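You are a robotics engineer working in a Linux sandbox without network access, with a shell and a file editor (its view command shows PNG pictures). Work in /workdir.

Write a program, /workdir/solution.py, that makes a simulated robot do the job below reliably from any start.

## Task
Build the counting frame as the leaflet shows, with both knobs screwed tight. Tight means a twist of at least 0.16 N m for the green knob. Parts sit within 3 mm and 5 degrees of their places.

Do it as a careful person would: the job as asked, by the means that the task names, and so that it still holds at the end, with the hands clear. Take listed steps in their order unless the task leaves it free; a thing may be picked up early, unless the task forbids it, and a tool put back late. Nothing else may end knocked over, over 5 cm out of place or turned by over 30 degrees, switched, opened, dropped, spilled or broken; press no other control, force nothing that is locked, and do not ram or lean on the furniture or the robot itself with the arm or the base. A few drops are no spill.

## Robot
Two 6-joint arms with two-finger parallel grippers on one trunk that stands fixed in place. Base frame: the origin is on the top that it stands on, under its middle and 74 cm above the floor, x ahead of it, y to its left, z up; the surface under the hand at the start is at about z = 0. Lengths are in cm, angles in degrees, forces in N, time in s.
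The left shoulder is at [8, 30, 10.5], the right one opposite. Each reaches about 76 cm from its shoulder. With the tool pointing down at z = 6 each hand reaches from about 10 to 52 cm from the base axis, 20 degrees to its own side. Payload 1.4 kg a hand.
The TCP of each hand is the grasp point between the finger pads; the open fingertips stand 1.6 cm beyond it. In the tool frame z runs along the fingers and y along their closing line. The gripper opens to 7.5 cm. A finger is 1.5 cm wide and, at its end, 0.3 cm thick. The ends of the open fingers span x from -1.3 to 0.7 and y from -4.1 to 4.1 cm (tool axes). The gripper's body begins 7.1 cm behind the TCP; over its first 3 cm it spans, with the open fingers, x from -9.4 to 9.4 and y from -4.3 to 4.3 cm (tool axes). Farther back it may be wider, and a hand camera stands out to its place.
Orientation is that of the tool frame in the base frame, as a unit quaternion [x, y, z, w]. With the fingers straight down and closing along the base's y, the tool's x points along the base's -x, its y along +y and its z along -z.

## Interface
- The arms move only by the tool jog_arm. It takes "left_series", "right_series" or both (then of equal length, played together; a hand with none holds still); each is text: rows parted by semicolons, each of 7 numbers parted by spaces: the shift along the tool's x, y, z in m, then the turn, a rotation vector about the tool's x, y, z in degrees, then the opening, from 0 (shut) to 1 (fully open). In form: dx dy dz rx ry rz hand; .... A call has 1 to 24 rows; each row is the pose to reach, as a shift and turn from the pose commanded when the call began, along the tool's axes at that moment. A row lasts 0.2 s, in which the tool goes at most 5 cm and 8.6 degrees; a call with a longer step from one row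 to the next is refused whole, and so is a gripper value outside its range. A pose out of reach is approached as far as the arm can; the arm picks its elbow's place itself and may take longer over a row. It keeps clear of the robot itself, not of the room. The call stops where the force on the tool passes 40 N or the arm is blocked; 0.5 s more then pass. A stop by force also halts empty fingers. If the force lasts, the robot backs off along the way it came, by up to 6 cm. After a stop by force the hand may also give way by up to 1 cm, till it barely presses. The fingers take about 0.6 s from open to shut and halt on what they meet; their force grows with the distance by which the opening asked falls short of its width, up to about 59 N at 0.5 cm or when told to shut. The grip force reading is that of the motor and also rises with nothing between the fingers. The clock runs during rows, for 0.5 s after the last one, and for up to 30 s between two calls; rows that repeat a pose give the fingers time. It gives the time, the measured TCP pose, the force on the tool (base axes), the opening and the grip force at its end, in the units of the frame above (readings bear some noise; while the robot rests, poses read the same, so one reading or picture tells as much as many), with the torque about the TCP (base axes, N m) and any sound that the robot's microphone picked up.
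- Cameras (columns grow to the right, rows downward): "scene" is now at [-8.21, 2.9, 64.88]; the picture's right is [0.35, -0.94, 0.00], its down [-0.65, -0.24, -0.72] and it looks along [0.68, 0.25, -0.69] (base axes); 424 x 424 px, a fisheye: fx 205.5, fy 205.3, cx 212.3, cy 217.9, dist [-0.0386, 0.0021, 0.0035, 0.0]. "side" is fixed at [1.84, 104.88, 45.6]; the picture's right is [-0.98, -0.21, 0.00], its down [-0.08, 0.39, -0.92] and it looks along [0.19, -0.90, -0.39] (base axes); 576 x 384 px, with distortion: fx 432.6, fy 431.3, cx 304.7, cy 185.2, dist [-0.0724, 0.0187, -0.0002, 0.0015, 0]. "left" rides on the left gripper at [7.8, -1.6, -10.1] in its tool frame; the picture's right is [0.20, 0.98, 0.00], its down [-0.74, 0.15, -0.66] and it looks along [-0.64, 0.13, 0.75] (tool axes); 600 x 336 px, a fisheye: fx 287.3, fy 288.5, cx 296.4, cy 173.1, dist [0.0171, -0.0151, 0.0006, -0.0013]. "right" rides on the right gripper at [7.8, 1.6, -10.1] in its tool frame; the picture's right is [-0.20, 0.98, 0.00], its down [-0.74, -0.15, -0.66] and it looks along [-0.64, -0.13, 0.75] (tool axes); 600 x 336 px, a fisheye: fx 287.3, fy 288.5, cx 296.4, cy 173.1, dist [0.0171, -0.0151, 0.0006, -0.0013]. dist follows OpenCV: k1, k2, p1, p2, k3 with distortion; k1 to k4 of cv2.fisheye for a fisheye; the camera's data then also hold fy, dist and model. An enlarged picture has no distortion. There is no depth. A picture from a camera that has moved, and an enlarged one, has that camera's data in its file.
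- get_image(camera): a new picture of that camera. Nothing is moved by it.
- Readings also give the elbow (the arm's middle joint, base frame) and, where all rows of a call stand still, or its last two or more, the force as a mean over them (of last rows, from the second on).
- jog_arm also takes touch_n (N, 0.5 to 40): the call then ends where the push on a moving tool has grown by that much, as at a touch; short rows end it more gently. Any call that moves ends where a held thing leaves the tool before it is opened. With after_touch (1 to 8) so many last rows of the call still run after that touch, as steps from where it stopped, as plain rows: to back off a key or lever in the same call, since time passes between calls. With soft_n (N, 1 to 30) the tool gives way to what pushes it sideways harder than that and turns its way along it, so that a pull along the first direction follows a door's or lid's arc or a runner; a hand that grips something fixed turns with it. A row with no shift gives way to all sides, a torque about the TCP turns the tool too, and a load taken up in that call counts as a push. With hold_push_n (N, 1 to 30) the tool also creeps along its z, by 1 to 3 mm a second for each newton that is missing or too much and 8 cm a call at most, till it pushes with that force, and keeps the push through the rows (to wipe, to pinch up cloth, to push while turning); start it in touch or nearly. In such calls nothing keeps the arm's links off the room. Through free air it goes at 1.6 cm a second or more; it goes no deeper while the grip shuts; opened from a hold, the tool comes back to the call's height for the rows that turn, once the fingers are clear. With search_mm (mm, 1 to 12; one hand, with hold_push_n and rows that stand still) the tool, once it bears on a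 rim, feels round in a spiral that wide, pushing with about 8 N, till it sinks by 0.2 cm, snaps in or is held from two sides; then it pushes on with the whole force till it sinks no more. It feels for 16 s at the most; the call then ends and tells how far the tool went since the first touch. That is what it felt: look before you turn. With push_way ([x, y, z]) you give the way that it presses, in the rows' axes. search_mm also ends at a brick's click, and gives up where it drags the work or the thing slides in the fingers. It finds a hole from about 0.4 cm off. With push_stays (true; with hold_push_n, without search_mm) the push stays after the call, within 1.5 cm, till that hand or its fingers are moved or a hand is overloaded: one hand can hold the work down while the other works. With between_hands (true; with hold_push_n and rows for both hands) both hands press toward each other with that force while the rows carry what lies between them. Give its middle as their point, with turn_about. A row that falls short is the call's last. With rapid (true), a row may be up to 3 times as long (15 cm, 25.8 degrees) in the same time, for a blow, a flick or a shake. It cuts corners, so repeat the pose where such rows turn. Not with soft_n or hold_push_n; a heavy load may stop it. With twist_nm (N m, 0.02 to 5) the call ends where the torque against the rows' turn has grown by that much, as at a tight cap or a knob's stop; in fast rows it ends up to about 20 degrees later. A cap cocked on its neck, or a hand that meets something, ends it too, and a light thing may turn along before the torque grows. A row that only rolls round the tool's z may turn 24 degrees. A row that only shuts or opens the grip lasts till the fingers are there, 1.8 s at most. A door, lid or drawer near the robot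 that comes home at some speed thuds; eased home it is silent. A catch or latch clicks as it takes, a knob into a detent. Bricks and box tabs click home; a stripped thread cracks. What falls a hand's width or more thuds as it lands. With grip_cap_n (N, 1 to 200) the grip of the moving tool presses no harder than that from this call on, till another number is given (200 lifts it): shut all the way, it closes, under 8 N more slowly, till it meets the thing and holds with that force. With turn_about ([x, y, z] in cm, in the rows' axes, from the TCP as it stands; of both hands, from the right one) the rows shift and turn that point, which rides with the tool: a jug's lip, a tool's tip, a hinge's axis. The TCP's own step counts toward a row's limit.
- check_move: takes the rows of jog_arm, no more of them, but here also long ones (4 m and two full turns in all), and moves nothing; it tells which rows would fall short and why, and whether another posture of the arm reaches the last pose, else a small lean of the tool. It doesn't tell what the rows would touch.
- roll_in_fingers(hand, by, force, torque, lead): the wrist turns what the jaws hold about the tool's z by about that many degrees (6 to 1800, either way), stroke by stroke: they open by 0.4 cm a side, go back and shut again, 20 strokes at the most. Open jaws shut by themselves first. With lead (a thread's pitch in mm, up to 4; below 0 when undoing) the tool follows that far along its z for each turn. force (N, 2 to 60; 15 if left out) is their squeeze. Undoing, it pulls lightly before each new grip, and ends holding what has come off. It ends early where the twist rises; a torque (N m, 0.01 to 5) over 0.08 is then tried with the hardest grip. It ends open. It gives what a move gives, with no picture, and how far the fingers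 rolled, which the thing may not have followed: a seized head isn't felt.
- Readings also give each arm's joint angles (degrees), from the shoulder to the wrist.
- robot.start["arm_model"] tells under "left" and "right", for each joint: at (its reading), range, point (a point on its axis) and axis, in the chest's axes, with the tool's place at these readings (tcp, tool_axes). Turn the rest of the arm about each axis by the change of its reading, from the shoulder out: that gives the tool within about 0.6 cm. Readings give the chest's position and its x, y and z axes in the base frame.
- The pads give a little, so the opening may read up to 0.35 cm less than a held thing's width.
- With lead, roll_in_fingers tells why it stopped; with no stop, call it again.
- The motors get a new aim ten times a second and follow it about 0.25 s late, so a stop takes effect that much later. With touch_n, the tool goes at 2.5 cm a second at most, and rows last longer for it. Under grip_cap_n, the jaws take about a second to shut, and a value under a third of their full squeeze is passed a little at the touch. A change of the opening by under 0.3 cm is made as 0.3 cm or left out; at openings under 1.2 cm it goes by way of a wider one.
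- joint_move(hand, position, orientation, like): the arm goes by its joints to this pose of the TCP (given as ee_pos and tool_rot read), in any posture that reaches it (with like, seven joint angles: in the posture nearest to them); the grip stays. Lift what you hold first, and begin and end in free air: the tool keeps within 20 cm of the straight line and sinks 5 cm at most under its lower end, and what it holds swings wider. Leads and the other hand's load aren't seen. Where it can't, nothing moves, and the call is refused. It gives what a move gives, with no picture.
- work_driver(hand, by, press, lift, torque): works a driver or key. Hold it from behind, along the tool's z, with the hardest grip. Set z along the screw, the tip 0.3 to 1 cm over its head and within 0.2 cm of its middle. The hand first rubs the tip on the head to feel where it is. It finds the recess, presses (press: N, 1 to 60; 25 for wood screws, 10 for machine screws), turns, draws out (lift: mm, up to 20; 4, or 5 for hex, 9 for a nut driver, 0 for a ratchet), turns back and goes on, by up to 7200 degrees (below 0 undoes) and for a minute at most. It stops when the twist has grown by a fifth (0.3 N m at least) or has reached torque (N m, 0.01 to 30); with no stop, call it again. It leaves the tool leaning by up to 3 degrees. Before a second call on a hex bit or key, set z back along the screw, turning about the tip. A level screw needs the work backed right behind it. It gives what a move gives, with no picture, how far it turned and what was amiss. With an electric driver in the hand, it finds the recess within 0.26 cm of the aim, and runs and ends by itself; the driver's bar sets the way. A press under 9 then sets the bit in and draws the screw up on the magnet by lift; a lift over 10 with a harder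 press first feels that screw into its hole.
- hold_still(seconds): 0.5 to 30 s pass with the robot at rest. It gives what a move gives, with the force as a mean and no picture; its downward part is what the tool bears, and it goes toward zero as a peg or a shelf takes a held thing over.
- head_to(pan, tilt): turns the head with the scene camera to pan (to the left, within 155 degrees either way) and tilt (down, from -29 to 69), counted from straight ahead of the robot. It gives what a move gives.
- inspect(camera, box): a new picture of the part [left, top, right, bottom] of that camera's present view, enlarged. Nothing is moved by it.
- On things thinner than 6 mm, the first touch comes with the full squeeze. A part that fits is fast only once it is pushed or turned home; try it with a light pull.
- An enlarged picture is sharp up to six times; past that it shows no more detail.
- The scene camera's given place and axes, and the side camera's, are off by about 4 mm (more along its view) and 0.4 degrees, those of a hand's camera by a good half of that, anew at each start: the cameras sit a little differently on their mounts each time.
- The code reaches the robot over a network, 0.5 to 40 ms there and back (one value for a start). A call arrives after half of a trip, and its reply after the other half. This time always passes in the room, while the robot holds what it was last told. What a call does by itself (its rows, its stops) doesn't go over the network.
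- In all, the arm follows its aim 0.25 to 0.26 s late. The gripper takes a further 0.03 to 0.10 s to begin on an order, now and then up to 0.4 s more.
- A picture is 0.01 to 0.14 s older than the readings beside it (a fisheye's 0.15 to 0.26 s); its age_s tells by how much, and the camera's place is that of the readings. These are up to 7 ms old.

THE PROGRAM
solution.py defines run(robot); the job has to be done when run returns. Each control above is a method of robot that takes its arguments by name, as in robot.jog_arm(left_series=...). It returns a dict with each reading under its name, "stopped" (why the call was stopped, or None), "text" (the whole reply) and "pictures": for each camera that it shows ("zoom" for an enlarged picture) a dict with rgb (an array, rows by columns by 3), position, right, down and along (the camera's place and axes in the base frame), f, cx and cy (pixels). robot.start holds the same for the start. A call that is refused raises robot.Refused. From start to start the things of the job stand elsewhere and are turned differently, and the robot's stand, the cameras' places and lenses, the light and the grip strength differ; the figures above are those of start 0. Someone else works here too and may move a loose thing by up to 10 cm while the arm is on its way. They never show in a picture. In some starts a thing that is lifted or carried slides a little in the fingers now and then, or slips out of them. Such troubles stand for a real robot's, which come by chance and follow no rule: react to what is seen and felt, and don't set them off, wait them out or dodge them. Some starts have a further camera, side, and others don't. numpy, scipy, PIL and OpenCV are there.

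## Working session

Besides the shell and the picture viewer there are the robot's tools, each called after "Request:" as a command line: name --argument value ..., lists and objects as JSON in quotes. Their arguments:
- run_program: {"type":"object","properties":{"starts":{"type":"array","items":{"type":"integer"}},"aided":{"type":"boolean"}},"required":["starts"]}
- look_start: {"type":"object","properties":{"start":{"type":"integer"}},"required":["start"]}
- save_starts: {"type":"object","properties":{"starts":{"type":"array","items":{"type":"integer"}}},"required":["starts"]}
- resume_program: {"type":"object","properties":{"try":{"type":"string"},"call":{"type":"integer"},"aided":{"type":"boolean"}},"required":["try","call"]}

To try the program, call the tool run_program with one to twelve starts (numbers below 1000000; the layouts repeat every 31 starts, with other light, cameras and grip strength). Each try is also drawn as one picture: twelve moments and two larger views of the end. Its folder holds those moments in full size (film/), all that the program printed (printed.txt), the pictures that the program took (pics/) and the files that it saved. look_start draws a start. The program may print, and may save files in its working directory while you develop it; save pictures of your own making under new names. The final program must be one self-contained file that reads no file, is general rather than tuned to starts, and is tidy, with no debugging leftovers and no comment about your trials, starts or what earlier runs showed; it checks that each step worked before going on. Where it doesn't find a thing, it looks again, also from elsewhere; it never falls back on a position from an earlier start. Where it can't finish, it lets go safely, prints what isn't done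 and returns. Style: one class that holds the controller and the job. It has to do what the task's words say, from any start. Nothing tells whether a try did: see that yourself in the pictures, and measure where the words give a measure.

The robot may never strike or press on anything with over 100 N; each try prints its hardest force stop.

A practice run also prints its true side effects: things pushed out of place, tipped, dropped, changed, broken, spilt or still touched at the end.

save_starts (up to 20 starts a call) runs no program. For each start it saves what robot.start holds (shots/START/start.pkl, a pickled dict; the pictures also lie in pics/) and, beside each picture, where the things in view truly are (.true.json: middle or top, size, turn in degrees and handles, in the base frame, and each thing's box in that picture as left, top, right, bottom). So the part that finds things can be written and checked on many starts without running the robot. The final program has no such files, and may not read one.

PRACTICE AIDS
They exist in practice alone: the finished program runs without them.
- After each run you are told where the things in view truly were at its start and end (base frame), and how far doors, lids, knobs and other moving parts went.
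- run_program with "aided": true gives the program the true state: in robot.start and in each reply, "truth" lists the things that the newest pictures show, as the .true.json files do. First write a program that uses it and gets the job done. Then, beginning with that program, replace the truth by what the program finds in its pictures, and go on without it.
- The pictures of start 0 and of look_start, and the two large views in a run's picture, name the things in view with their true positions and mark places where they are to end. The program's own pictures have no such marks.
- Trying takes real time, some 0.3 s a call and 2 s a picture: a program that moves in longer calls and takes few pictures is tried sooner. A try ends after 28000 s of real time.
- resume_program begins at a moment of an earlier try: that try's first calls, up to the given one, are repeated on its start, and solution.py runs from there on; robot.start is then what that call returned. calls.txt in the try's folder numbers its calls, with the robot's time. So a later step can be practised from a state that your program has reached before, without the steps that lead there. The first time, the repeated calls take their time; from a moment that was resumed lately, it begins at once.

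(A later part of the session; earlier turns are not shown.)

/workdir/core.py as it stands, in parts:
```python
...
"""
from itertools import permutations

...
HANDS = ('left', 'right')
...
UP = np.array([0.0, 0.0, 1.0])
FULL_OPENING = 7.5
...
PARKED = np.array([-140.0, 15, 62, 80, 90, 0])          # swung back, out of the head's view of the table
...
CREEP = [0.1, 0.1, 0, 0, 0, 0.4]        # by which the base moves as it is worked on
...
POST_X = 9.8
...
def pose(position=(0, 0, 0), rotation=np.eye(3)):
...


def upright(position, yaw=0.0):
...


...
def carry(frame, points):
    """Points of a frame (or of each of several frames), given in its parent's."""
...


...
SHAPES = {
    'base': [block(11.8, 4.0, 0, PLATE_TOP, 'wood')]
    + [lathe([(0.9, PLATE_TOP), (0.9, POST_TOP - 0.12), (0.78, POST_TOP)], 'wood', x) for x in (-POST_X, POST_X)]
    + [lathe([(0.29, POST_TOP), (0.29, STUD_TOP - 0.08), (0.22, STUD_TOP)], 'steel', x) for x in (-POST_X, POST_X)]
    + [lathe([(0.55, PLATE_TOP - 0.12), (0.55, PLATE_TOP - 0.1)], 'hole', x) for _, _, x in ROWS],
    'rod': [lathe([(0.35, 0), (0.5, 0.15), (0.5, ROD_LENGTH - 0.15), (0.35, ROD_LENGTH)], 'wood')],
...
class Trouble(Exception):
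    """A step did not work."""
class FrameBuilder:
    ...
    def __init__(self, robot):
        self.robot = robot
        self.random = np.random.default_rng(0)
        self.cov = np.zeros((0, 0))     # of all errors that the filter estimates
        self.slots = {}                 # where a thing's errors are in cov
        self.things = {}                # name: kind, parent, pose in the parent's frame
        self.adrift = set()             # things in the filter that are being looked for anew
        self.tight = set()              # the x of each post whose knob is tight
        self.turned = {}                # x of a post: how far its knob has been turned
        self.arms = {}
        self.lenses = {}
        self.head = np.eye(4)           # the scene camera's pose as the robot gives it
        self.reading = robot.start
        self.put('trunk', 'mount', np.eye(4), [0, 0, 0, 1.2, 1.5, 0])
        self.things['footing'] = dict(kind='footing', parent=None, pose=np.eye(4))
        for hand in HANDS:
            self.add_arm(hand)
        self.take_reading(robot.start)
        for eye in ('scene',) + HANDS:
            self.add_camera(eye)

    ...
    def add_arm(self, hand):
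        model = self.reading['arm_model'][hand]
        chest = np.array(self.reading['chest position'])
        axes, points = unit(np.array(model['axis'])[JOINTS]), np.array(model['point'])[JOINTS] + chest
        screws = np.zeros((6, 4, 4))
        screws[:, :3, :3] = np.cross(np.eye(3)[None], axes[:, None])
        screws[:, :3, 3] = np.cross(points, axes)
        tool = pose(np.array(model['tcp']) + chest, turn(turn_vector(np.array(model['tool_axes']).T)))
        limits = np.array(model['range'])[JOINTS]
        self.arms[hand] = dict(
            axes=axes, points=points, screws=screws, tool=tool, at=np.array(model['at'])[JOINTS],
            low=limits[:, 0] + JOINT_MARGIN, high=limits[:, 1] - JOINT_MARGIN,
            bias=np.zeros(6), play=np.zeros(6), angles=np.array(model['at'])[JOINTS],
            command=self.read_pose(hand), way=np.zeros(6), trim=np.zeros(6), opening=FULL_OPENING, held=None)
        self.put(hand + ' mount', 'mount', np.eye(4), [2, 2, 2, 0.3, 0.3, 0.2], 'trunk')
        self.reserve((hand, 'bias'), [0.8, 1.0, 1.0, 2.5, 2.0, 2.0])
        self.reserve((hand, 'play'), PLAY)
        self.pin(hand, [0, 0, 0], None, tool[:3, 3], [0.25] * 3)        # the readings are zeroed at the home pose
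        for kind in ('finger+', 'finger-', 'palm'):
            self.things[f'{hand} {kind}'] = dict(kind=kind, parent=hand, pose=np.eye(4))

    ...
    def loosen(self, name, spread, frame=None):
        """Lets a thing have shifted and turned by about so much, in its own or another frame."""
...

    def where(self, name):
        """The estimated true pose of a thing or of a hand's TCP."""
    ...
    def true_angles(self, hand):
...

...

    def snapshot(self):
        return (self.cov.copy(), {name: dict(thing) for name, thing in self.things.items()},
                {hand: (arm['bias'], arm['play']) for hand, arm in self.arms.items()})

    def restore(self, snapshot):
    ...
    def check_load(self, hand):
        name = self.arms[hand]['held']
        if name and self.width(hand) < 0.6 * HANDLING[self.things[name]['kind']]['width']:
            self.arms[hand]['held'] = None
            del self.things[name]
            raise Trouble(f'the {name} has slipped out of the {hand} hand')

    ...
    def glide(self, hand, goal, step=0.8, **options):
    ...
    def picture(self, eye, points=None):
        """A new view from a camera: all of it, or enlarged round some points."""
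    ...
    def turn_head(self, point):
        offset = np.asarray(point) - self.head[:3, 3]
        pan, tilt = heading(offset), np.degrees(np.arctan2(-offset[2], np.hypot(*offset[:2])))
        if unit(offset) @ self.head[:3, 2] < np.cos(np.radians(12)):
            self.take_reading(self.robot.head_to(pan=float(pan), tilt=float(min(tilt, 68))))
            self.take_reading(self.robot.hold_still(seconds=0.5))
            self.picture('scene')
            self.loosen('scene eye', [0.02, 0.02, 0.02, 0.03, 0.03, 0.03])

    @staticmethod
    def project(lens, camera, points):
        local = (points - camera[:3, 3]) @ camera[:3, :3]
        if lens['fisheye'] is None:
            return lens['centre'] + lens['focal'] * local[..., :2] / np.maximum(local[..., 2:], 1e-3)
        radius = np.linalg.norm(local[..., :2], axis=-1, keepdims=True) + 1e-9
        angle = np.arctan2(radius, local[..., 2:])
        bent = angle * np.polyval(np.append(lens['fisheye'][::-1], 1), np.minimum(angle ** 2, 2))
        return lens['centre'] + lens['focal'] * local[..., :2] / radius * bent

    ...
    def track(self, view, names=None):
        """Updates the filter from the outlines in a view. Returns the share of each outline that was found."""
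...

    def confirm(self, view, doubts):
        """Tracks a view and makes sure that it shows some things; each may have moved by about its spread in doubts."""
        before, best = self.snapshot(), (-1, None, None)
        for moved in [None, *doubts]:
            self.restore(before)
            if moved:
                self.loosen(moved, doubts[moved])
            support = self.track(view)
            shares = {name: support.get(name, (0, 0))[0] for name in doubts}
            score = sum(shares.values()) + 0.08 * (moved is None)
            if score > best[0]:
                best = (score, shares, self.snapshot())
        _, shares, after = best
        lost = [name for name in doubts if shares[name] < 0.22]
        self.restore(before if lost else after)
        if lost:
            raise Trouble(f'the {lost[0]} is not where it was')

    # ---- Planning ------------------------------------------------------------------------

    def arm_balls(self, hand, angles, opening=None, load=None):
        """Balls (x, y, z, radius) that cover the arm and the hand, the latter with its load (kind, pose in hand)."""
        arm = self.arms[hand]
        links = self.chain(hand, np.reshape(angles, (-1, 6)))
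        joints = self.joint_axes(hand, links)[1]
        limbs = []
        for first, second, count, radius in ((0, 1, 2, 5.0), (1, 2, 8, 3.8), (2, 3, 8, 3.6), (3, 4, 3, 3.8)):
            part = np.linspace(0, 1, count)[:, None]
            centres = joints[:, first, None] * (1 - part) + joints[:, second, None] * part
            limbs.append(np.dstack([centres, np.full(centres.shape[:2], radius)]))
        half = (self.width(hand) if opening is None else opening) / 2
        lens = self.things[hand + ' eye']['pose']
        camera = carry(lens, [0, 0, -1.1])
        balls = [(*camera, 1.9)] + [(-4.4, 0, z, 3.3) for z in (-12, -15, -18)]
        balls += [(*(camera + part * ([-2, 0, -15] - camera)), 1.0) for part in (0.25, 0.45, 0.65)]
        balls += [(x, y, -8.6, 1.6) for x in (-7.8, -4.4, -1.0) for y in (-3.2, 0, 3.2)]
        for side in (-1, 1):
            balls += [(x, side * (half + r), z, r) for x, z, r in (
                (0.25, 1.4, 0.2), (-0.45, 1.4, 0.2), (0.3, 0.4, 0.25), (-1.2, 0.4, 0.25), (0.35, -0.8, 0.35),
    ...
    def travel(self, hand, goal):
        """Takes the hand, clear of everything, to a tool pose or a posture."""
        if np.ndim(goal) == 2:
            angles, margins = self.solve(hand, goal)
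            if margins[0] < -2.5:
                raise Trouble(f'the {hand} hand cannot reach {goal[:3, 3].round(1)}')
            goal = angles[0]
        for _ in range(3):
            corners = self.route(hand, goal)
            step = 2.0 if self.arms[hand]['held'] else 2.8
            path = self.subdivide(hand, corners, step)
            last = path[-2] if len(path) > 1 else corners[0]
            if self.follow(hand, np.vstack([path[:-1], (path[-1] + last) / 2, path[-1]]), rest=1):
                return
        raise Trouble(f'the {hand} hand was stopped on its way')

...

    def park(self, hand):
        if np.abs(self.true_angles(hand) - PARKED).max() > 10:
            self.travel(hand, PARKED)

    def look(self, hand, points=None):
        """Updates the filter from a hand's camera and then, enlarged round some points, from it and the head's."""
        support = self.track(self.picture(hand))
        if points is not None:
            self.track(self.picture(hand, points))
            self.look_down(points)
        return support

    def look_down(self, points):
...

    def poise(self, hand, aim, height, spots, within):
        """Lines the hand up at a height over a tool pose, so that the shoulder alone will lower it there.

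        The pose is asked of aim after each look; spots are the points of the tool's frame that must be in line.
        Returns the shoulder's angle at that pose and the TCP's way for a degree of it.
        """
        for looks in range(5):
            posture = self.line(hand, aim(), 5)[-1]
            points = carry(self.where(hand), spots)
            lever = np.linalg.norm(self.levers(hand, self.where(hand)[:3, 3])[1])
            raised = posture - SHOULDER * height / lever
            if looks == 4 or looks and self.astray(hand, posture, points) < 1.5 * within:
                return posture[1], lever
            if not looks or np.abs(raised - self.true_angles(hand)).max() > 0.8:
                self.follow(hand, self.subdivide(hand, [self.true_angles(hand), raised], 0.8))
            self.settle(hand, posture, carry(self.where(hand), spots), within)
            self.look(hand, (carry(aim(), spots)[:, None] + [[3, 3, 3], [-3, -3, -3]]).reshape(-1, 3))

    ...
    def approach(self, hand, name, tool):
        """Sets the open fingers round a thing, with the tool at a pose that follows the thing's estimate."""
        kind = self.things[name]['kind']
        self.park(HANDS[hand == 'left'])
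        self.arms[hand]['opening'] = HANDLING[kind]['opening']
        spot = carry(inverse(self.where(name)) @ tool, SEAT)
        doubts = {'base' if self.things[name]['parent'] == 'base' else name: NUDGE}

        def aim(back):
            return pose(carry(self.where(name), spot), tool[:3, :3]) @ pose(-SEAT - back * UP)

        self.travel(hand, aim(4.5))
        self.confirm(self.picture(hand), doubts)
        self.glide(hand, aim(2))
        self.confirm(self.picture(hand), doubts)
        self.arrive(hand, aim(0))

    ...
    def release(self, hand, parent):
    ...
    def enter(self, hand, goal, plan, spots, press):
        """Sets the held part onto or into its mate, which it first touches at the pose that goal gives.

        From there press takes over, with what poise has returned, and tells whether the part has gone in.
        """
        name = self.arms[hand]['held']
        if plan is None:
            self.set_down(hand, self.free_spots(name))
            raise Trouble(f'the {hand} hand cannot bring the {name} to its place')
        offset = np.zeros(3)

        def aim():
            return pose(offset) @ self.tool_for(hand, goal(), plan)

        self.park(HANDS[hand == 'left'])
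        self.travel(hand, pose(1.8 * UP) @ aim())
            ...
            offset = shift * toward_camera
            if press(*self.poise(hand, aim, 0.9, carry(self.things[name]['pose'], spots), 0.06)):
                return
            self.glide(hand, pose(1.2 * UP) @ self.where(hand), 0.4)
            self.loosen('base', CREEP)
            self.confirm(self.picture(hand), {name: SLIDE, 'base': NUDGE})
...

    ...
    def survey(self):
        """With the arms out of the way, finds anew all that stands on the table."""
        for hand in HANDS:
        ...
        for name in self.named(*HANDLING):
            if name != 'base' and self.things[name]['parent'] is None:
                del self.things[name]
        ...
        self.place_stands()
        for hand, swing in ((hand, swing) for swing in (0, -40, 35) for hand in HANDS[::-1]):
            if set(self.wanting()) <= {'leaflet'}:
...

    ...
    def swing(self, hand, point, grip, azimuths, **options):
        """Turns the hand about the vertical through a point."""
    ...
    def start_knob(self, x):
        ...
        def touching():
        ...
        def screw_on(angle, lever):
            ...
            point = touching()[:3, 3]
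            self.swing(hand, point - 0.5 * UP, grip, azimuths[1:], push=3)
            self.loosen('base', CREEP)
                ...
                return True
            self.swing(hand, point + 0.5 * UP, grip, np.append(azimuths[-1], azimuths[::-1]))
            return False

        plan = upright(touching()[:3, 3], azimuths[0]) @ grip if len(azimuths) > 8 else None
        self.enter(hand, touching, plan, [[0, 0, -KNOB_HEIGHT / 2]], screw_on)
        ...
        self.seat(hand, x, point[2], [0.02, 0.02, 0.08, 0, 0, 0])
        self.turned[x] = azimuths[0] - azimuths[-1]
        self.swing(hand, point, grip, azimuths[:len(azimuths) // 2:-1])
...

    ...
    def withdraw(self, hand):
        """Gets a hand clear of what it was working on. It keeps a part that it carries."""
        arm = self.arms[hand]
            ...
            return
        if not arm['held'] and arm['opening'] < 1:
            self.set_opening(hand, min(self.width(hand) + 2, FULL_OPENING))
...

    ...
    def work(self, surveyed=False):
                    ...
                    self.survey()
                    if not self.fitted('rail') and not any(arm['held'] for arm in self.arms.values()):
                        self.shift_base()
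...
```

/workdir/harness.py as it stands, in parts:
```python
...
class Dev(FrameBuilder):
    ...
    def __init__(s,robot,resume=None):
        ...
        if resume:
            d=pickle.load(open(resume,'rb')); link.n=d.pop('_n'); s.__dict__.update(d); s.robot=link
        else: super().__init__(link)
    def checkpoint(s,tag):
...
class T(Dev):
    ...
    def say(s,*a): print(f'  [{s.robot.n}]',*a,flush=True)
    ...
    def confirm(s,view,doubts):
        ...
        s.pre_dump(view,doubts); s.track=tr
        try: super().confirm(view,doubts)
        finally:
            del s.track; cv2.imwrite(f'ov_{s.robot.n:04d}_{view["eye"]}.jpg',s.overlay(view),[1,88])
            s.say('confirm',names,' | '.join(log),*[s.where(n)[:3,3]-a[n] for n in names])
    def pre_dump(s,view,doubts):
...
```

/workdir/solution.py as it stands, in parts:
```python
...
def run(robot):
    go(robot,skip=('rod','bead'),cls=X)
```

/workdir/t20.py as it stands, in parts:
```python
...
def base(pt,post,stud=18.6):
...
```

```bash
cd /workdir; sed -n 36,224p runs/026_start0/printed.txt | cut -c1-230 | grep -v -E "^     (red|blue|yellow|rod)"
```

```text
== fit_rail() real 24: call 21 t=24.7
APPROACH left rail [36.82 21.06  1.99] tilt 27
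  [23] travel left [ 0.03  0.01 -0.1 ] rot [ 0.  -0.1  0. ] [  7.   4. 115.  50.  65. -66.] 4.1
  [24] confirm ['rail'] 0.68/88 | 0.73/87 [ 0.24  0.02 -0.  ]
  [25] glide [0.12 0.05 0.01] rot [ 0.  -0.6  0.1] F [-0.4, 1.8, 3.3]
  [26] confirm ['rail'] 0.68/82 | 0.69/82 [ 0.04 -0.03 -0.  ]
  [27] glide [0.07 0.16 0.01] rot [-0.1 -0.6  0.2] F [0.1, 1.7, 2.8]
  [28] nod short 0.24 F [0.7, 2.8, 2.4] rail: true [37.8, 20.9, 0.9] yaw -75.0 tilt 0 | est-true [-0.54 -0.47 -0.05] lean 0.0
  [28] at rail: true [37.8, 20.9, 0.9] yaw -75.0 tilt 0 | est-true [-0.54 -0.47 -0.05] lean 0.0
  [29] see left f287 base:0.55/128 [0.02 0.01 0.  ] rail:0.63/91 [0.03 0.01 0.  ]
  [31] glide [-0.13  0.14 -0.13] rot [0.4 0.6 0.2] F [1.2, 0.2, -5.0]
  [32] confirm ['rail'] 0.79/74 | 0.81/73 [-0.11  0.02 -0.29]
  [32] taken: width 3.15 grip [ 0.16 -0.    2.17] rail: true [37.6, 21.0, 3.8] yaw -75.0 tilt 1 | est-true [-0.37 -0.39 -0.18] lean 0.8
  [34] travel left [ 0.6  -0.37 -1.01] rot [ 1.6 -0.1  0.9] [ 65.   9.  74.  74.  75. -42.] 5.1
  [35] confirm ['rail', 'base'] 0.13/72 0.83/15 | 0.48/70 0.83/15 | 0.12/72 0.87/15 [-0.7   0.36 -1.02] [-0.24  0.16  0.  ]
  [39] settle x3 0.06 -> 0.02
  [40] see left f287 base:0.88/11 [ 0.03 -0.    0.  ] rail:0.52/71 [-0.24  0.05  0.06]
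  [41] see left f324 base:0.94/27 [-0.03  0.12  0.  ] rail:0.54/105 [-0.12  0.1   0.06] rod 3:0.22/46
  [42] see scene f723 base:0.80/216 [ 0.18 -0.24 -0.  ] rail:0.82/122 [ 0.24 -0.42 -0.07]
  [44] settle x2 0.54 -> 0.05
  [45] see left f287 base:0.84/12 [-0.  0.  0.] rail:0.53/72 [-0.02 -0.01 -0.  ]
  [46] see left f319 base:0.96/28 [0.01 0.01 0.  ] rail:0.53/104 [0.01 0.05 0.  ]
  [47] see scene f723 base:0.81/217 [0.01 0.   0.  ] rail:0.82/122 [ 0.01 -0.   -0.02] rod 1:0.00/13
  [48] settle x1 0.18 -> 0.05
  [49] see left f287 base:0.84/12 [0. 0. 0.] rail:0.52/72 [-0.03 -0.01 -0.  ]
  [50] see left f324 base:0.95/27 [-0.    0.01  0.  ] rail:0.53/105 [ 0.01  0.04 -0.01]
  [51] see scene f723 base:0.81/218 [0.01 0.   0.  ] rail:0.82/121 [ 0.   -0.01 -0.01] rod 1:0.00/12
  [54] settle x3 0.12 -> 0.04
  [55] see left f287 base:0.87/12 [-0.  0.  0.] rail:0.51/72 [-0.01 -0.01  0.01]
  [56] see left f332 base:0.95/27 [0. 0. 0.] rail:0.53/107 [-0.01  0.03 -0.01]
  [57] see scene f723 base:0.81/218 [0.01 0.   0.  ] rail:0.82/121 [ 0.   -0.   -0.01] rod 1:0.00/12
  [57] poised rail: true [19.8, -1.1, 20.0] yaw -106.0 tilt 2 | est-true [-0.47 -0.43 -0.01] lean 1.0 | base  est-true [-0.51 -0.45  0.  ] lean 0.0
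  [58] nod short 0.82 F [-2.9, 6.3, -1.1] rail: true [19.9, -1.3, 19.3] yaw -106.0 tilt 1 | est-true [-0.44 -0.41 -0.09] lean 0.4
  [59] glide [-0.    0.01  0.2 ] rot [-0.2 -0.2  0. ] F [-1.2, 3.3, -4.3]
  [60] confirm ['rail', 'base'] 0.50/72 0.93/12 | 0.53/72 0.93/12 | 0.51/72 0.93/12 [0.02 0.01 0.05] [-0.03  0.01 -0.  ]
  [63] settle x2 0.19 -> 0.01
  [64] see left f287 base:0.90/12 [0.   0.01 0.  ] rail:0.52/72 [-0.1   0.04 -0.01]
  [65] see left f336 base:0.95/28 [0.01 0.03 0.  ] rail:0.46/109 [-0.02  0.03 -0.01]
  [66] see scene f722 base:0.82/218 [ 0.03 -0.04 -0.  ] rail:0.80/122 [ 0.01 -0.04 -0.01] rod 1:0.00/15
  [67] settle x1 0.27 -> 0.04
  [68] see left f287 base:0.92/12 [-0.  0.  0.] rail:0.53/72 [-0.07 -0.02  0.01]
  [69] see left f337 base:0.94/27 [-0.  0.  0.] rail:0.50/108 [-0.01  0.03 -0.01]
  [70] see scene f722 base:0.82/219 [ 0.01 -0.   -0.  ] rail:0.81/122 [ 0.01 -0.   -0.01] rod 1:0.00/14
  [72] settle x2 0.18 -> 0.02
  [73] see left f287 base:0.91/12 [-0.  0.  0.] rail:0.52/73 [-0.01 -0.    0.01]
  [74] see left f344 base:0.95/28 [-0.  0.  0.] rail:0.49/110 [-0.01  0.02 -0.01]
  [75] see scene f722 base:0.82/219 [ 0.01 -0.   -0.  ] rail:0.82/121 [ 0. -0. -0.] rod 1:0.00/14
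  [76] settle x1 0.11 -> 0.06
  [77] see left f287 base:0.90/12 [-0.  0.  0.] rail:0.52/72 [-0.02 -0.01  0.01]
  [78] see left f347 base:0.97/28 [-0.  0.  0.] rail:0.51/111 [ 0.    0.01 -0.01]
  [79] see scene f722 base:0.82/220 [ 0.01 -0.   -0.  ] rail:0.83/122 [ 0.01 -0.   -0.  ] rod 1:0.00/15
  [79] poised rail: true [19.8, -1.1, 20.3] yaw -106.0 tilt 2 | est-true [-0.52 -0.38 -0.01] lean 1.6 | base  est-true [-0.49 -0.43  0.  ] lean 0.0
  [80] nod short 0.75 F [-2.3, 5.7, -1.6] rail: true [19.9, -1.3, 19.3] yaw -106.0 tilt 1 | est-true [-0.44 -0.44 -0.09] lean 0.4
  [81] glide [-0.02  0.02 -0.02] rot [ 0.   0.  -0.1] F [-3.0, 4.8, -5.8]
  [82] confirm ['rail', 'base'] 0.49/72 0.94/12 | 0.51/74 0.93/12 | 0.49/72 0.94/12 [ 0.02  0.07 -0.03] [-0.03  0.01 -0.  ]
  [84] settle x1 0.04 -> 0.06
  [85] see left f287 base:0.89/11 [-0.  0. -0.] rail:0.50/72 [-0.09 -0.01  0.06]
  [86] see left f350 base:0.96/28 [ 0.02  0.02 -0.  ] rail:0.47/113 [ 0.01  0.02 -0.02]
  [87] see scene f723 base:0.82/219 [ 0.   -0.03  0.  ] rail:0.82/122 [-0.   -0.03 -0.  ] rod 1:0.00/24
  [89] settle x2 0.25 -> 0.04
  [90] see left f287 base:0.92/12 [-0.  0. -0.] rail:0.52/72 [-0.03 -0.01  0.01]
  [91] see left f350 base:0.96/28 [0. 0. 0.] rail:0.47/112 [-0.    0.03 -0.01]
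  [92] see scene f723 base:0.82/220 [ 0.01 -0.    0.  ] rail:0.83/122 [-0.   -0.01 -0.  ] rod 1:0.00/24
  [93] settle x1 0.10 -> 0.06
  [94] see left f287 base:0.90/11 [-0.  0. -0.] rail:0.52/72 [-0.01 -0.01  0.01]
  [95] see left f362 base:0.95/29 [-0.  0.  0.] rail:0.48/115 [-0.    0.02 -0.02]
  [96] see scene f723 base:0.82/223 [ 0. -0.  0.] rail:0.83/122 [ 0.   -0.01 -0.01] rod 1:0.00/27
  [96] poised rail: true [19.8, -0.8, 20.6] yaw -106.0 tilt 3 | est-true [-0.48 -0.36 -0.07] lean 1.8 | base  est-true [-0.48 -0.43  0.  ] lean 0.0
  [97] nod short 0.21 F [-1.4, 2.5, -0.9] rail: true [20.0, -1.3, 18.8] yaw -106.0 tilt 1 | est-true [-0.46 -0.33 -0.07] lean 1.4
  [98] glide [-0.04 -0.01  0.25] rot [-0.1 -0.  -0.1] F [3.0, -3.3, 4.4]
  [99] see left f287 base:0.78/22 [ 0.  0. -0.] rail:0.46/70 [0.13 0.   0.04]
  [101] glide [-0.04 -0.16  0.3 ] rot [-0.5 -0.2 -0.2] F [-1.3, -0.5, -4.4]
  [102] see left f287 base:0.82/18 [-0.  0.  0.] rail:0.43/74 [ 0.01 -0.    0.  ]
  done rail: true [20.0, -1.2, 16.7] yaw -106.0 tilt 0 | est-true [-0.48 -0.43 -0.05] lean 0.0
== start_knob(-9.8,) real 135: call 102 t=142.1
APPROACH left knob 2 [ 35.87 -17.06   1.99] tilt 35
  [104] travel left [ 0.25 -0.01  0.63] rot [-0.7 -0.3  0.2] [ 63.  41.  64.  39. 110.  25.] 4.2
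  [105] confirm ['knob 2'] 0.00/28 | 0.00/28 [0. 0. 0.]
Looking again: the knob 2 is not where it was.
  [106] glide [ 0.11 -0.07  0.18] rot [-0.5 -0.   0.1] F [4.9, -8.3, 1.0]
  [109] travel left  [-140.   15.   61.   76.   92.   -4.] 7.9
  [116] see scene f206 base:0.56/93 [0.44 0.54 0.  ] knob 2:0.95/12 [0.16 0.11 0.  ]
  [116] see scene f401 base:0.61/30 [-0.08 -0.14 -0.  ] knob 2:0.88/12 [-0.16 -0.18  0.  ]
  [116] see scene f469 base:0.80/152 [-0.05 -0.03 -0.  ] knob 2:0.90/9 [-0.02 -0.    0.  ]
  [116] see scene f390 
  [116] see scene f516 base:0.67/46 [-0. -0.  0.] knob 2:0.90/12 [-0.01 -0.01  0.  ]
  [116] see scene f583 base:0.80/169 [-0.02 -0.01  0.  ]
  [116] see scene f502 
SURVEY wanting []
     base: true [20.0, -1.2, 9.3] yaw 74.0 tilt 0 | est-true [-0.49 -0.39 -0.  ] lean 0.0
     rail: true [20.0, -1.2, 16.7] yaw -106.0 tilt 0 | est-true [-0.48 -0.41 -0.06] lean 0.0
     knob 1: true [16.0, 20.3, 1.2] yaw 100.0 tilt 0 | est-true [-0.5  -0.44  0.  ] lean 0.0
     knob 2: true [32.6, -22.9, 1.2] yaw 161.0 tilt 0 | est-true [-0.63 -0.35  0.  ] lean 0.0
== start_knob(-9.8,) real 156: call 116 t=169.2
APPROACH left knob 2 [ 31.79 -22.55   1.99] tilt 35
  [119] travel left [ 0.2  -0.14  0.29] rot [-0.8 -0.3  0. ] [ 63.  45.  59.  36.  85. -13.] 7.8
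  [120] confirm ['knob 2'] 0.56/29 | 0.55/29 [-0.   -0.01  0.  ]
  [121] glide [ 0.24 -0.24  0.51] rot [-1.2 -0.5  0.1] F [-3.7, 10.0, -1.1]
  [122] confirm ['knob 2'] 0.48/33 | 0.49/31 [-0.   -0.01  0.  ]
  [123] glide [ 0.12 -0.05  0.47] rot [-0.6 -0.3  0.2] F [-4.7, 11.3, -1.7]
  [124] nod short 0.73 F [-2.0, 7.2, 0.1] knob 2: true [32.6, -22.9, 1.2] yaw 161.0 tilt 0 | est-true [-0.63 -0.36  0.  ] lean 0.0
  [124] at knob 2: true [32.6, -22.9, 1.2] yaw 161.0 tilt 0 | est-true [-0.63 -0.36  0.  ] lean 0.0
  [125] see left f287 knob 2:0.44/36 [-0.  0.  0.]
  [127] glide [ 0.11 -0.23  0.3 ] rot [-0.8 -0.3 -0.1] F [-3.1, 7.2, -1.8]
  [128] confirm ['knob 2'] 0.57/34 | 0.56/35 [ 0.01  0.04 -0.01]
  [128] taken: width 2.65 grip [0.61 0.01 1.59] knob 2: true [32.8, -23.1, 4.7] yaw 161.0 tilt 1 | est-true [-0.59 -0.37  0.01] lean 0.9
  [130] travel left [-0.2  -0.07  0.31] rot [-1.5  0.1 -0.4] [ 84.  26.  47.  80. 120.  47.] 4.8
  [131] confirm ['knob 2', 'base'] 0.54/34 0.72/64 | 0.57/35 0.72/64 | 0.54/34 0.73/65 [-0.08  0.27 -0.85] [ 0.2  -0.15 -0.  ]
  [134] settle x2 0.33 -> 0.06
  [135] see left f287 base:0.70/60 [ 0.01  0.05 -0.  ] knob 2:0.57/34 [-0.11 -0.19  0.45]
  [136] see left f868 base:0.66/57 [-0.03  0.04 -0.  ] knob 2:0.40/107 [-0.07  0.    0.  ]
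  [140] see scene f1192 base:0.76/125 [ 0.03  0.42 -0.  ] knob 2:0.36/10 [-0.06  0.44 -0.  ]
  [144] settle x3 0.16 -> 0.03
  [145] see left f287 base:0.71/65 [ 0. -0. -0.] knob 2:0.58/35 [-0.07 -0.02  0.09]
  [146] see left f876 base:0.78/58 [-0.02 -0.01  0.  ] knob 2:0.40/108 [-0.05 -0.03 -0.  ]
  [147] see scene f1186 base:0.72/124 [-0. -0. -0.] knob 2:0.35/10 [ 0.02 -0.01 -0.01]
  [151] settle x3 0.04 -> 0.02
  [152] see left f287 base:0.72/65 [ 0.  0. -0.] knob 2:0.60/34 [-0.04 -0.01  0.05]
  [153] see left f872 base:0.82/59 [-0.01 -0.01 -0.  ] knob 2:0.39/108 [-0.03 -0.02 -0.01]
  [154] see scene f1186 base:0.78/124 [-0. -0.  0.] knob 2:0.37/10 [ 0. -0. -0.]
  [154] poised knob 2: true [17.3, -10.5, 20.6] yaw -151.0 tilt 2 | est-true [-0.47  0.01  0.11] lean 1.1 | base  est-true [-0.3  -0.06 -0.  ] lean 0.0
  [155] nod short 0.12 F [0.0, 5.3, -2.5] knob 2: true [17.3, -10.7, 19.8] yaw -151.0 tilt 1 | est-true [-0.44  0.05  0.06] lean 0.3
  [156] swing 3 0 True [ -33. -129.] M [-0.15, -0.16, 0.12] F [-5.2, 5.7, -3.7] z 19.23 true [17.4, -10.7, 19.3] yaw 106.0 tilt 1 | est-true [-0.33  0.18 -0.07] lean 1.3 true [20.1, -1.2, 9.3] yaw 73.0 tilt 1 
  [157] confirm ['knob 2', 'base'] 0.62/35 0.05/3 | 0.68/36 0.04/3 | 0.62/35 0.18/3 [0. 0. 0.] [0. 0. 0.]
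Looking again: the base is not where it was.
  [158] glide [ 0.25  0.16 -0.55] rot [ 1.  -0.2 -0.2] F [-5.4, 8.3, -9.7]
  [162] travel left  [-139.   16.   63.   76.   93.   -4.] 32.7
  [172] see scene f206 base:0.00/93 [-0.01 -0.    0.  ] knob 2:0.47/9 [ 0.05 -0.1  -0.19] rail:0.00/39 rod 1:0.18/12 rod 2:0.21/12
  [172] see scene f368 base:0.00/28 [0. 0. 0.] rail:0.00/23
  [172] see scene f451 base:0.00/150 [ 0.  0. -0.] rail:0.00/87
  [172] see scene f402 yellow 3:0.16/12
  [172] see scene f507 base:0.00/35 [0. 0. 0.] rail:0.00/28
  [172] see scene f595 base:0.00/163 [ 0.  0. -0.] rail:0.00/115
  [172] see scene f530 
  [174] travel right  [-0. -0. 63. 84. 90.  1.] 7.9
  [175] see right f287 
  [176] see right f287 
  [178] travel right  [-140.   15.   60.   80.   91.   -0.] 7.7
  [180] travel left  [-0.  0. 63. 82. 92. -4.] 14.0
  [181] see left f287 knob 2:0.35/34 [-0.25  0.   -0.2 ] rod 2:0.24/33
  [182] see left f287 knob 2:0.35/33 [-0.02 -0.05 -0.  ]
  [184] travel left  [-139.   15.   63.   75.   91.   -5.] 17.4
  [186] travel right  [-40.   0.  63.  84.  89.   0.] 4.5
  [187] see right f287 
  [188] see right f287 
  [190] travel right  [-140.   15.   60.   80.   90.   -0.] 6.8
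  [192] travel left  [-40.   1.  65.  81.  94.  -3.] 8.2
  [193] see left f287 knob 2:0.36/33 [-0.35  0.31 -0.07] rod 1:0.03/23 rod 2:0.17/37
  [194] see left f287 base:0.14/121 [-0.34  0.35  0.  ] knob 2:0.37/33 [ 0.03  0.02 -0.09] rail:0.04/38 rod 1:0.01/18 rod 2:0.12/17
  [196] travel left  [-139.   15.   62.   75.   91.   -5.] 13.4
  [198] travel right  [35.  0. 62. 84. 89.  1.] 7.2
  [199] see right f287 base:0.07/86 [0.   0.03 0.  ] rail:0.00/28 rod 1:0.12/16 rod 2:0.03/14
  [200] see right f287 base:0.06/86 [0.01 0.01 0.  ] rail:0.01/28 rod 1:0.18/16 rod 2:0.03/14
  [202] travel right  [-141.   15.   62.   76.   91.    0.] 7.1
  [205] travel left  [35. -0. 65. 81. 93. -2.] 15.9
  [206] see left f287 knob 2:0.26/33 [-0.  0.  0.]
  [207] see left f287 knob 2:0.24/33 [-0.  0.  0.]
  [210] travel left  [-139.   15.   61.   75.   90.   -5.] 18.5
SURVEY wanting ['rod']
     base: true [-12.0, 60.3, 9.4] yaw 32.0 tilt 0 | est-true [53.27  6.09 -0.1 ] lean 0.0
     rail: true [-12.0, 60.4, 16.7] yaw -148.0 tilt 0 | est-true [53.27  5.97 -0.02] lean 0.0
     knob 2: true [-20.3, 55.1, 19.4] yaw 2.0 tilt 0 | est-true [-0.54 -0.01  0.88] lean 15.8
     knob 1: true [16.0, 20.3, 1.2] yaw 100.0 tilt 0 | est-true [-0.08 -0.2   0.  ] lean 0.0
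== start_knob(-9.8,) real 406: call 210 t=378.4
  [211] !! stopped in row 4 (left hand): the held thing left the tool; the commanded pose is now the measured one ['heard: thud, thud', 'stopped in row 4 (left hand): the held thing left the tool; the commanded pose is now the mea
Looking again: the knob 2 has slipped out of the left hand.
```

View /workdir/runs/026_start0/film.png

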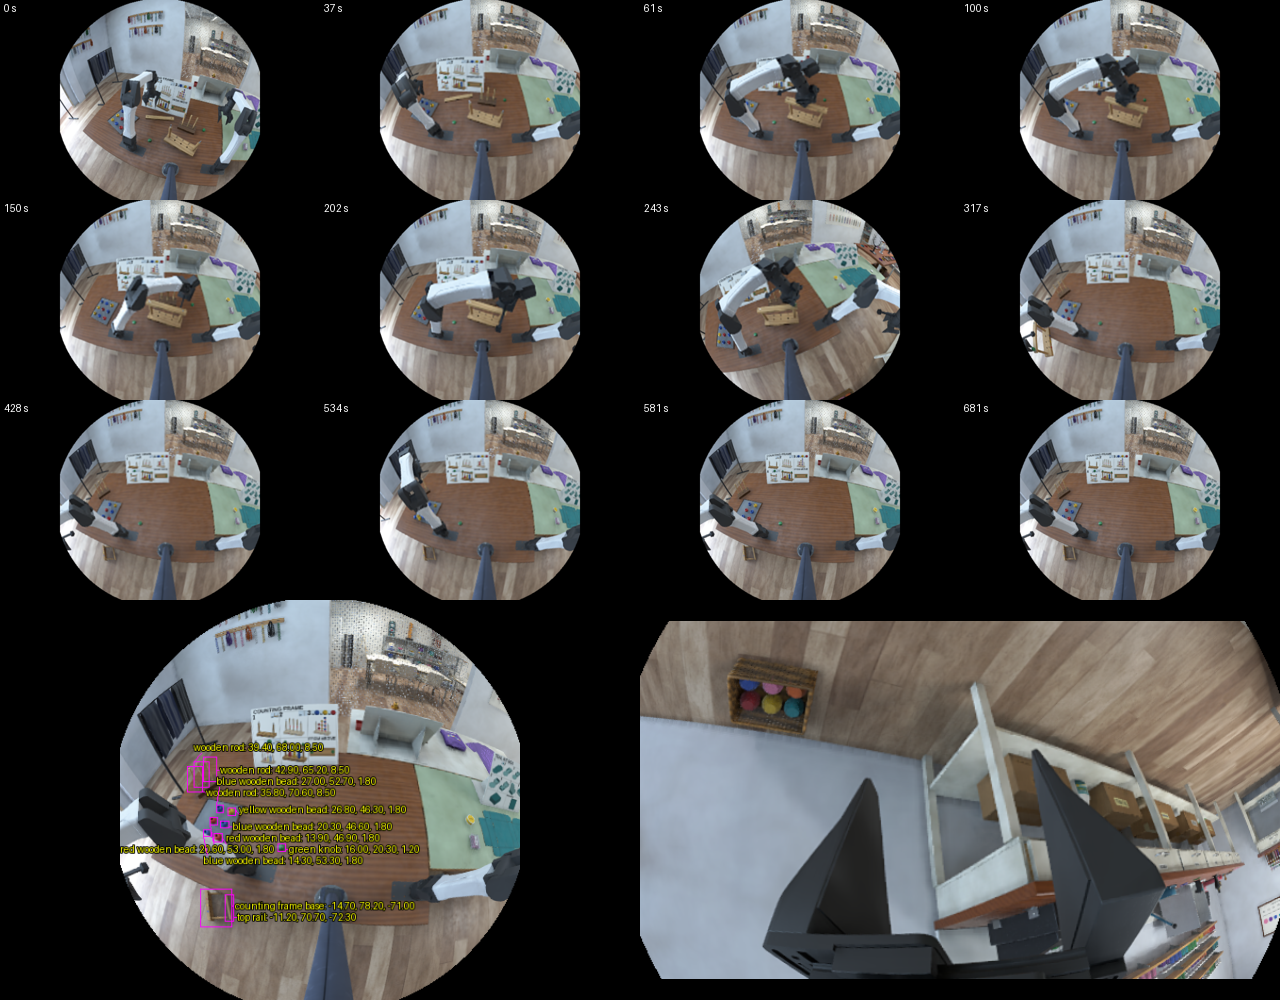

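```bash
cd /workdir; cat > ed.py <<'E'
def sub(f,a,b,n=1):
    f='/workdir/'+(f if '.' in f else [x for x in __import__('glob').glob('src/*.py') if x.startswith('src/'+f)][0])
    s=open(f).read(); assert s.count(a)>=1,(f,a); assert n==0 or s.count(a)==1,('many',f,a); open(f,'w').write(s.replace(a,b))
def between(f,a,b,new):
    f='/workdir/'+(f if '.' in f else [x for x in __import__('glob').glob('src/*.py') if x.startswith('src/'+f)][0])
    s=open(f).read(); i=s.index(a); j=s.index(b,i) if b else len(s); open(f,'w').write(s[:i]+new+s[j:])
E
python3 - <<'E'
from ed import *
between('d','    def confirm(',None,'''    def confirm(self, view, doubts):
        """Tracks a view and makes sure that it shows some things; each may have moved by about its spread in doubts.

        Returns those of which it shows too little to tell.
        """
        before, best = self.snapshot(), (-1, None, None)
        for moved in [None, *doubts]:
            self.restore(before)
            if moved:
                self.loosen(moved, doubts[moved])
            support = self.track(view)
            support = {name: support.get(name, (0, 0)) for name in doubts}
            score = sum(self.belief(*found) for found in support.values()) + 0.08 * (moved is None)
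            if score > best[0]:
                best = (score, support, self.snapshot())
        _, support, after = best
        lost = [name for name in doubts if self.belief(*support[name]) < 0.23]
        self.restore(before if lost else after)
        if lost:
            raise Trouble(f'the {lost[0]} is not where it was')
        return [name for name in doubts if support[name][1] < 20]

    @staticmethod
    def belief(share, count):
        """The share of an outline that was found, drawn toward a middling one where few points are in view."""
        return (share * count + 0.4 * 8) / (count + 8)

    def watch(self, hand, doubts):
        """Confirms some things with a hand's camera, and the base with the head's if the hand sees little of it."""
        if 'base' in doubts:
            self.loosen('base', CREEP)
        if 'base' in self.confirm(self.picture(hand), doubts):
            self.confirm(self.head_view(self.corners('base')), {'base': doubts['base']})

    def corners(self, name):
        return carry(self.where(name), np.vstack([part['points'] for part in SHAPES[self.things[name]['kind']]]))

''')
sub('d','''    @staticmethod
    def project(''','''    def head_view(self, points):
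        self.turn_head((np.min(points, axis=0) + np.max(points, axis=0)) / 2)
        return self.picture('scene', points)

    @staticmethod
    def project(''')
between('f','    def look(','    def poise(','''    def look(self, hand, points=None):
        """Updates the filter from a hand's camera and then, enlarged round some points, from it and the head's."""
        self.track(self.picture(hand))
        if points is not None:
            self.track(self.picture(hand, points))
            self.track(self.head_view(points))

''')
import re,glob
for f in ('src/f_handle.py','src/h_job.py'):
    s=open(f).read()
    s=re.sub(r" *self\.loosen\('base', CREEP\)\n( *self\.confirm\()",r"\1",s)
    s=s.replace("self.confirm(self.picture(hand), ","self.watch(hand, ")
    open(f,'w').write(s)
# gentler arrival
sub('e',"np.vstack([path[:-1], (path[-1] + last) / 2, path[-1]]), rest=1)","np.vstack([path[:-1], last + np.outer([0.5, 0.8, 0.95, 1], path[-1] - last)]))")
# engaged
sub('b',"opening=FULL_OPENING, held=None)","opening=FULL_OPENING, held=None,\n            engaged=False)")
sub('b',"        self.turned = {}                # x of a post: how far its knob has been turned\n","        self.turned = {-POST_X: 0, POST_X: 0}       # how far the knob on each post has been turned\n")
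sub('f','''            if press(*self.poise(hand, aim, 0.9, carry(self.things[name]['pose'], spots), 0.06)):
                return
            self.glide(hand, pose(1.2 * UP) @ self.where(hand), 0.4)
''','''            lowering = self.poise(hand, aim, 0.9, carry(self.things[name]['pose'], spots), 0.06)
            self.arms[hand]['engaged'] = True
            if press(*lowering):
                return
            self.glide(hand, pose(1.2 * UP) @ self.where(hand), 0.4)
            self.arms[hand]['engaged'] = False
''')
sub('f',"        self.arms[hand]['held'] = None\n        self.set_opening","        self.arms[hand].update(held=None, engaged=False)\n        self.set_opening")
sub('c',"            self.arms[hand]['held'] = None\n","            self.arms[hand].update(held=None, engaged=False)\n")
sub('h','''        """Gets a hand clear of what it was working on. It keeps a part that it carries."""''','''        """Gets a hand clear of what it was working on. It keeps a part that it carries, unless that is on the base."""''')
sub('h',"        if not arm['held'] and arm['opening'] < 1:","        if arm['engaged']:\n            self.release(hand, 'base')\n        if not arm['held'] and arm['opening'] < 1:")
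# unscrew margin
sub('h',"self.swing(hand, point - 0.5 * UP, grip, azimuths[1:], push=3)","self.swing(hand, point - 0.5 * UP, grip, azimuths[3:], push=3)")
sub('h',"upright(touching()[:3, 3], azimuths[0]) @ grip if len(azimuths) > 8","upright(touching()[:3, 3], azimuths[2]) @ grip if len(azimuths) > 8")
sub('h',"self.turned[x] = azimuths[0] - azimuths[-1]","self.turned[x] = azimuths[2] - azimuths[-1]")
sub('h',"            self.swing(hand, point + 0.5 * UP, grip, np.append(azimuths[-1], azimuths[::-1]))\n","            self.swing(hand, point + 0.5 * UP, grip, np.append(azimuths[-1], azimuths[::-1]))      # and farther back\n")
# waiting posture, base-only survey
sub('a',"SLIDE = ","WAITING = np.array([-65.0, 0, 62, 84, 90, 0])           # swung aside with a part, but still over the table\nSLIDE = ")
between('f','    def park(','    def look(','''    def park(self, hand):
        posture = WAITING if self.arms[hand]['held'] else PARKED
        if np.abs(self.true_angles(hand) - posture).max() > 10:
            self.travel(hand, posture)

''')
sub('g','''        """With the arms out of the way, finds anew all that stands on the table."""''','''        """With the arms out of the way, finds anew all that stands on the table; with a part in hand, just the base."""''')
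sub('g',"            if name != 'base' and self.things[name]['parent'] is None:","            if name != 'base' and self.things[name]['parent'] is None and not self.carrying():")
sub('g',"        for hand, swing in ((hand, swing) for swing in (0, -40, 35) for hand in HANDS[::-1]):","        for swing, hand in product((0, -40, 35), [hand for hand in HANDS if not self.arms[hand]['held']]):")
sub('a',"import permutations","import permutations, product")
sub('b',"    def snapshot(","    def carrying(self):\n        return any(arm['held'] for arm in self.arms.values())\n\n    def snapshot(")
sub('h',"not any(arm['held'] for arm in self.arms.values())","not self.carrying()")
sub('harness.py',"        try: super().confirm(view,doubts)","        try: return super().confirm(view,doubts)")
sub('harness.py',"s.say('confirm',names,","s.say('confirm',view['eye'],names,")
sub('harness.py',"s.__dict__.update(d); s.robot=link\n","s.__dict__.update(d); s.robot=link; s.turned={-9.8:0,9.8:0}|s.turned; [a.setdefault('engaged',False) for a in s.arms.values()]\n")
E
./build.sh; grep -n "look_down\|confirm(" core.py; sed -i "s|go(robot,skip|go(robot,resume='/workdir/runs/026_start0/ck_116.pkl',skip|" solution.py; ls runs/026_start0/ck*
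```

```text
867:    def confirm(self, view, doubts):
898:        if 'base' in self.confirm(self.picture(hand), doubts):
899:            self.confirm(self.head_view(self.corners('base')), {'base': doubts['base']})
runs/026_start0/ck_102.pkl
runs/026_start0/ck_116.pkl
runs/026_start0/ck_21.pkl
runs/026_start0/ck_210.pkl
```

Request:
resume_program --try "026_start0" --call 116 --aided true

```text
start 0: the program ran to its end; ended at 794 s after 401 calls; force stops 1, the hardest at 40 N; side effects: none; picture: runs/027_start0/film.png
truly, at the start (base frame, cm): counting frame base middle [20.0, -1.2, 9.3], turned 74.0 degrees; wooden rod middle [36.1, 1.7, 8.5], turned -99.0 degrees; wooden rod middle [35.4, -2.8, 8.5], turned -99.0 degrees; wooden rod middle [34.8, -7.2, 8.5], turned -99.0 degrees; red wooden bead middle [24.2, 50.7, 1.8], turned -105.0 degrees; red wooden bead middle [16.4, 46.1, 1.8], turned -105.0 degrees; yellow wooden bead middle [19.7, 58.5, 1.8], turned -105.0 degrees; yellow wooden bead middle [28.8, 42.9, 1.8], turned -105.0 degrees; yellow wooden bead middle [25.9, 56.9, 1.8], turned -105.0 degrees; blue wooden bead middle [18.1, 52.3, 1.8], turned -105.0 degrees; blue wooden bead middle [22.6, 44.5, 1.8], turned -105.0 degrees; blue wooden bead middle [32.1, 55.2, 1.8], turned -105.0 degrees; blue wooden bead middle [30.4, 49.0, 1.8], turned -105.0 degrees; top rail middle [37.8, 20.9, 0.9], turned -75.0 degrees; green knob middle [16.0, 20.3, 1.2], turned 100.0 degrees; green knob middle [37.0, -17.0, 1.2], turned 162.0 degrees
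truly, at the end (base frame, cm): counting frame base middle [16.6, 1.7, 9.3], turned 34.0 degrees; wooden rod middle [36.1, 1.7, 8.5], turned -99.0 degrees; wooden rod middle [35.4, -2.8, 8.5], turned -99.0 degrees; wooden rod middle [34.8, -7.2, 8.5], turned -99.0 degrees; red wooden bead middle [24.2, 50.7, 1.8], turned -105.0 degrees; red wooden bead middle [16.4, 46.1, 1.8], turned -105.0 degrees; yellow wooden bead middle [19.7, 58.5, 1.8], turned -105.0 degrees; yellow wooden bead middle [28.8, 42.9, 1.8], turned -105.0 degrees; yellow wooden bead middle [25.9, 56.9, 1.8], turned -105.0 degrees; blue wooden bead middle [18.1, 52.3, 1.8], turned -105.0 degrees; blue wooden bead middle [22.6, 44.5, 1.8], turned -105.0 degrees; blue wooden bead middle [32.1, 55.2, 1.8], turned -105.0 degrees; blue wooden bead middle [30.4, 49.0, 1.8], turned -105.0 degrees; top rail middle [16.6, 1.7, 16.7], turned -146.0 degrees; green knob middle [24.7, 7.1, 18.7], turned -39.0 degrees; green knob middle [8.4, -3.8, 18.7], turned 135.0 degrees
 15 0 True [-104. -104.] M [0.06, -0.18, 0.56] F [-3.7, -0.4, 8.4] z 18.69 true [24.4, 7.0, 18.7] yaw -21.0 tilt 0 | est-true [ 0.06 -0.12 -0.01] lean 0.0 true [16.3, 1.6, 9.3] yaw 34.0 tilt 0 
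  [506] !! None ['stops so far: 1, the hardest at 40 N']
  [506] swing 15 0 True [-109. -109.] M [0.19, -0.21, 0.69] F [-3.6, -1.1, 9.5] z 18.69 true [24.4, 7.0, 18.7] yaw -26.0 tilt 0 | est-true [ 0.06 -0.12 -0.01] lean 0.0 true [16.3, 1.6, 9.3] yaw 34.0 tilt 0 
  [507] !! None ['stops so far: 1, the hardest at 40 N']
  [507] swing 15 0 True [-114. -114.] M [0.17, -0.15, 0.69] F [-3.5, -0.2, 9.9] z 18.69 true [24.4, 7.0, 18.7] yaw -30.0 tilt 0 | est-true [ 0.06 -0.12 -0.01] lean 0.0 true [16.3, 1.6, 9.3] yaw 34.0 tilt 0 
  [508] !! None ['stops so far: 1, the hardest at 40 N']
  [508] swing 15 0 True [-119. -119.] M [0.12, -0.14, 0.57] F [-3.3, -0.4, 9.2] z 18.69 true [24.4, 7.0, 18.7] yaw -35.0 tilt 0 | est-true [ 0.06 -0.12 -0.01] lean 0.0 true [16.3, 1.6, 9.3] yaw 34.0 tilt 0 
  [509] !! None ['stops so far: 1, the hardest at 40 N']
  [509] swing 15 0 True [-124. -124.] M [0.03, -0.3, 0.69] F [-4.7, -0.5, 8.0] z 18.69 true [24.4, 7.0, 18.7] yaw -39.0 tilt 0 | est-true [ 0.06 -0.12 -0.01] lean 0.0 true [16.3, 1.6, 9.3] yaw 34.0 tilt 0 
  [510] !! None ['stops so far: 1, the hardest at 40 N']
  [510] swing None 0 True [-119. -119.] M [0.11, 0.08, -0.13] F [3.2, -3.0, 0.3] z 18.69 true [24.4, 7.1, 18.9] yaw -39.0 tilt 1 | est-true [ 0.06 -0.22 -0.21] lean 0.0 true [16.4, 1.6, 9.5] yaw 34.0 tilt 1 
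  [511] !! None ['stops so far: 1, the hardest at 40 N']
  [512] !! None ['stops so far: 1, the hardest at 40 N']
  [512] swing None 2176 True [-106.  -51.] M [0.07, 0.06, -0.09] F [2.8, -3.0, 3.6] z 18.70 true [24.7, 7.1, 18.7] yaw -39.0 tilt 0 | est-true [-0.24 -0.22 -0.  ] lean 0.0 true [16.6, 1.7, 9.3] yaw 34.0 tilt 0 
  [513] confirm left ['base'] 0.82/46 | 0.82/46 [0.14 0.06 0.  ]
  [514] !! None ['stops so far: 1, the hardest at 40 N']
  [514] glide [-0.1  -0.21 -0.24] rot [-0.4  0.5  2.3] F [2.1, 0.3, -1.8]
  done knob 1: true [24.7, 7.1, 18.7] yaw -39.0 tilt 0 | est-true [-0.17 -0.08 -0.  ] lean 0.0
  [515] !! None ['stops so far: 1, the hardest at 40 N']
  [515] glide [-0.11 -0.23 -0.21] rot [-0.5  0.3  2.2] F [1.7, -0.3, -3.0]
  [516] !! None ['stops so far: 1, the hardest at 40 N']
  [517] !! None ['stops so far: 1, the hardest at 40 N']
  [517] travel left  [-145.   15.   61.   76.   91.   -6.] 3.1
The counting frame is built.
real time 688 calls 517 t 793.6
```

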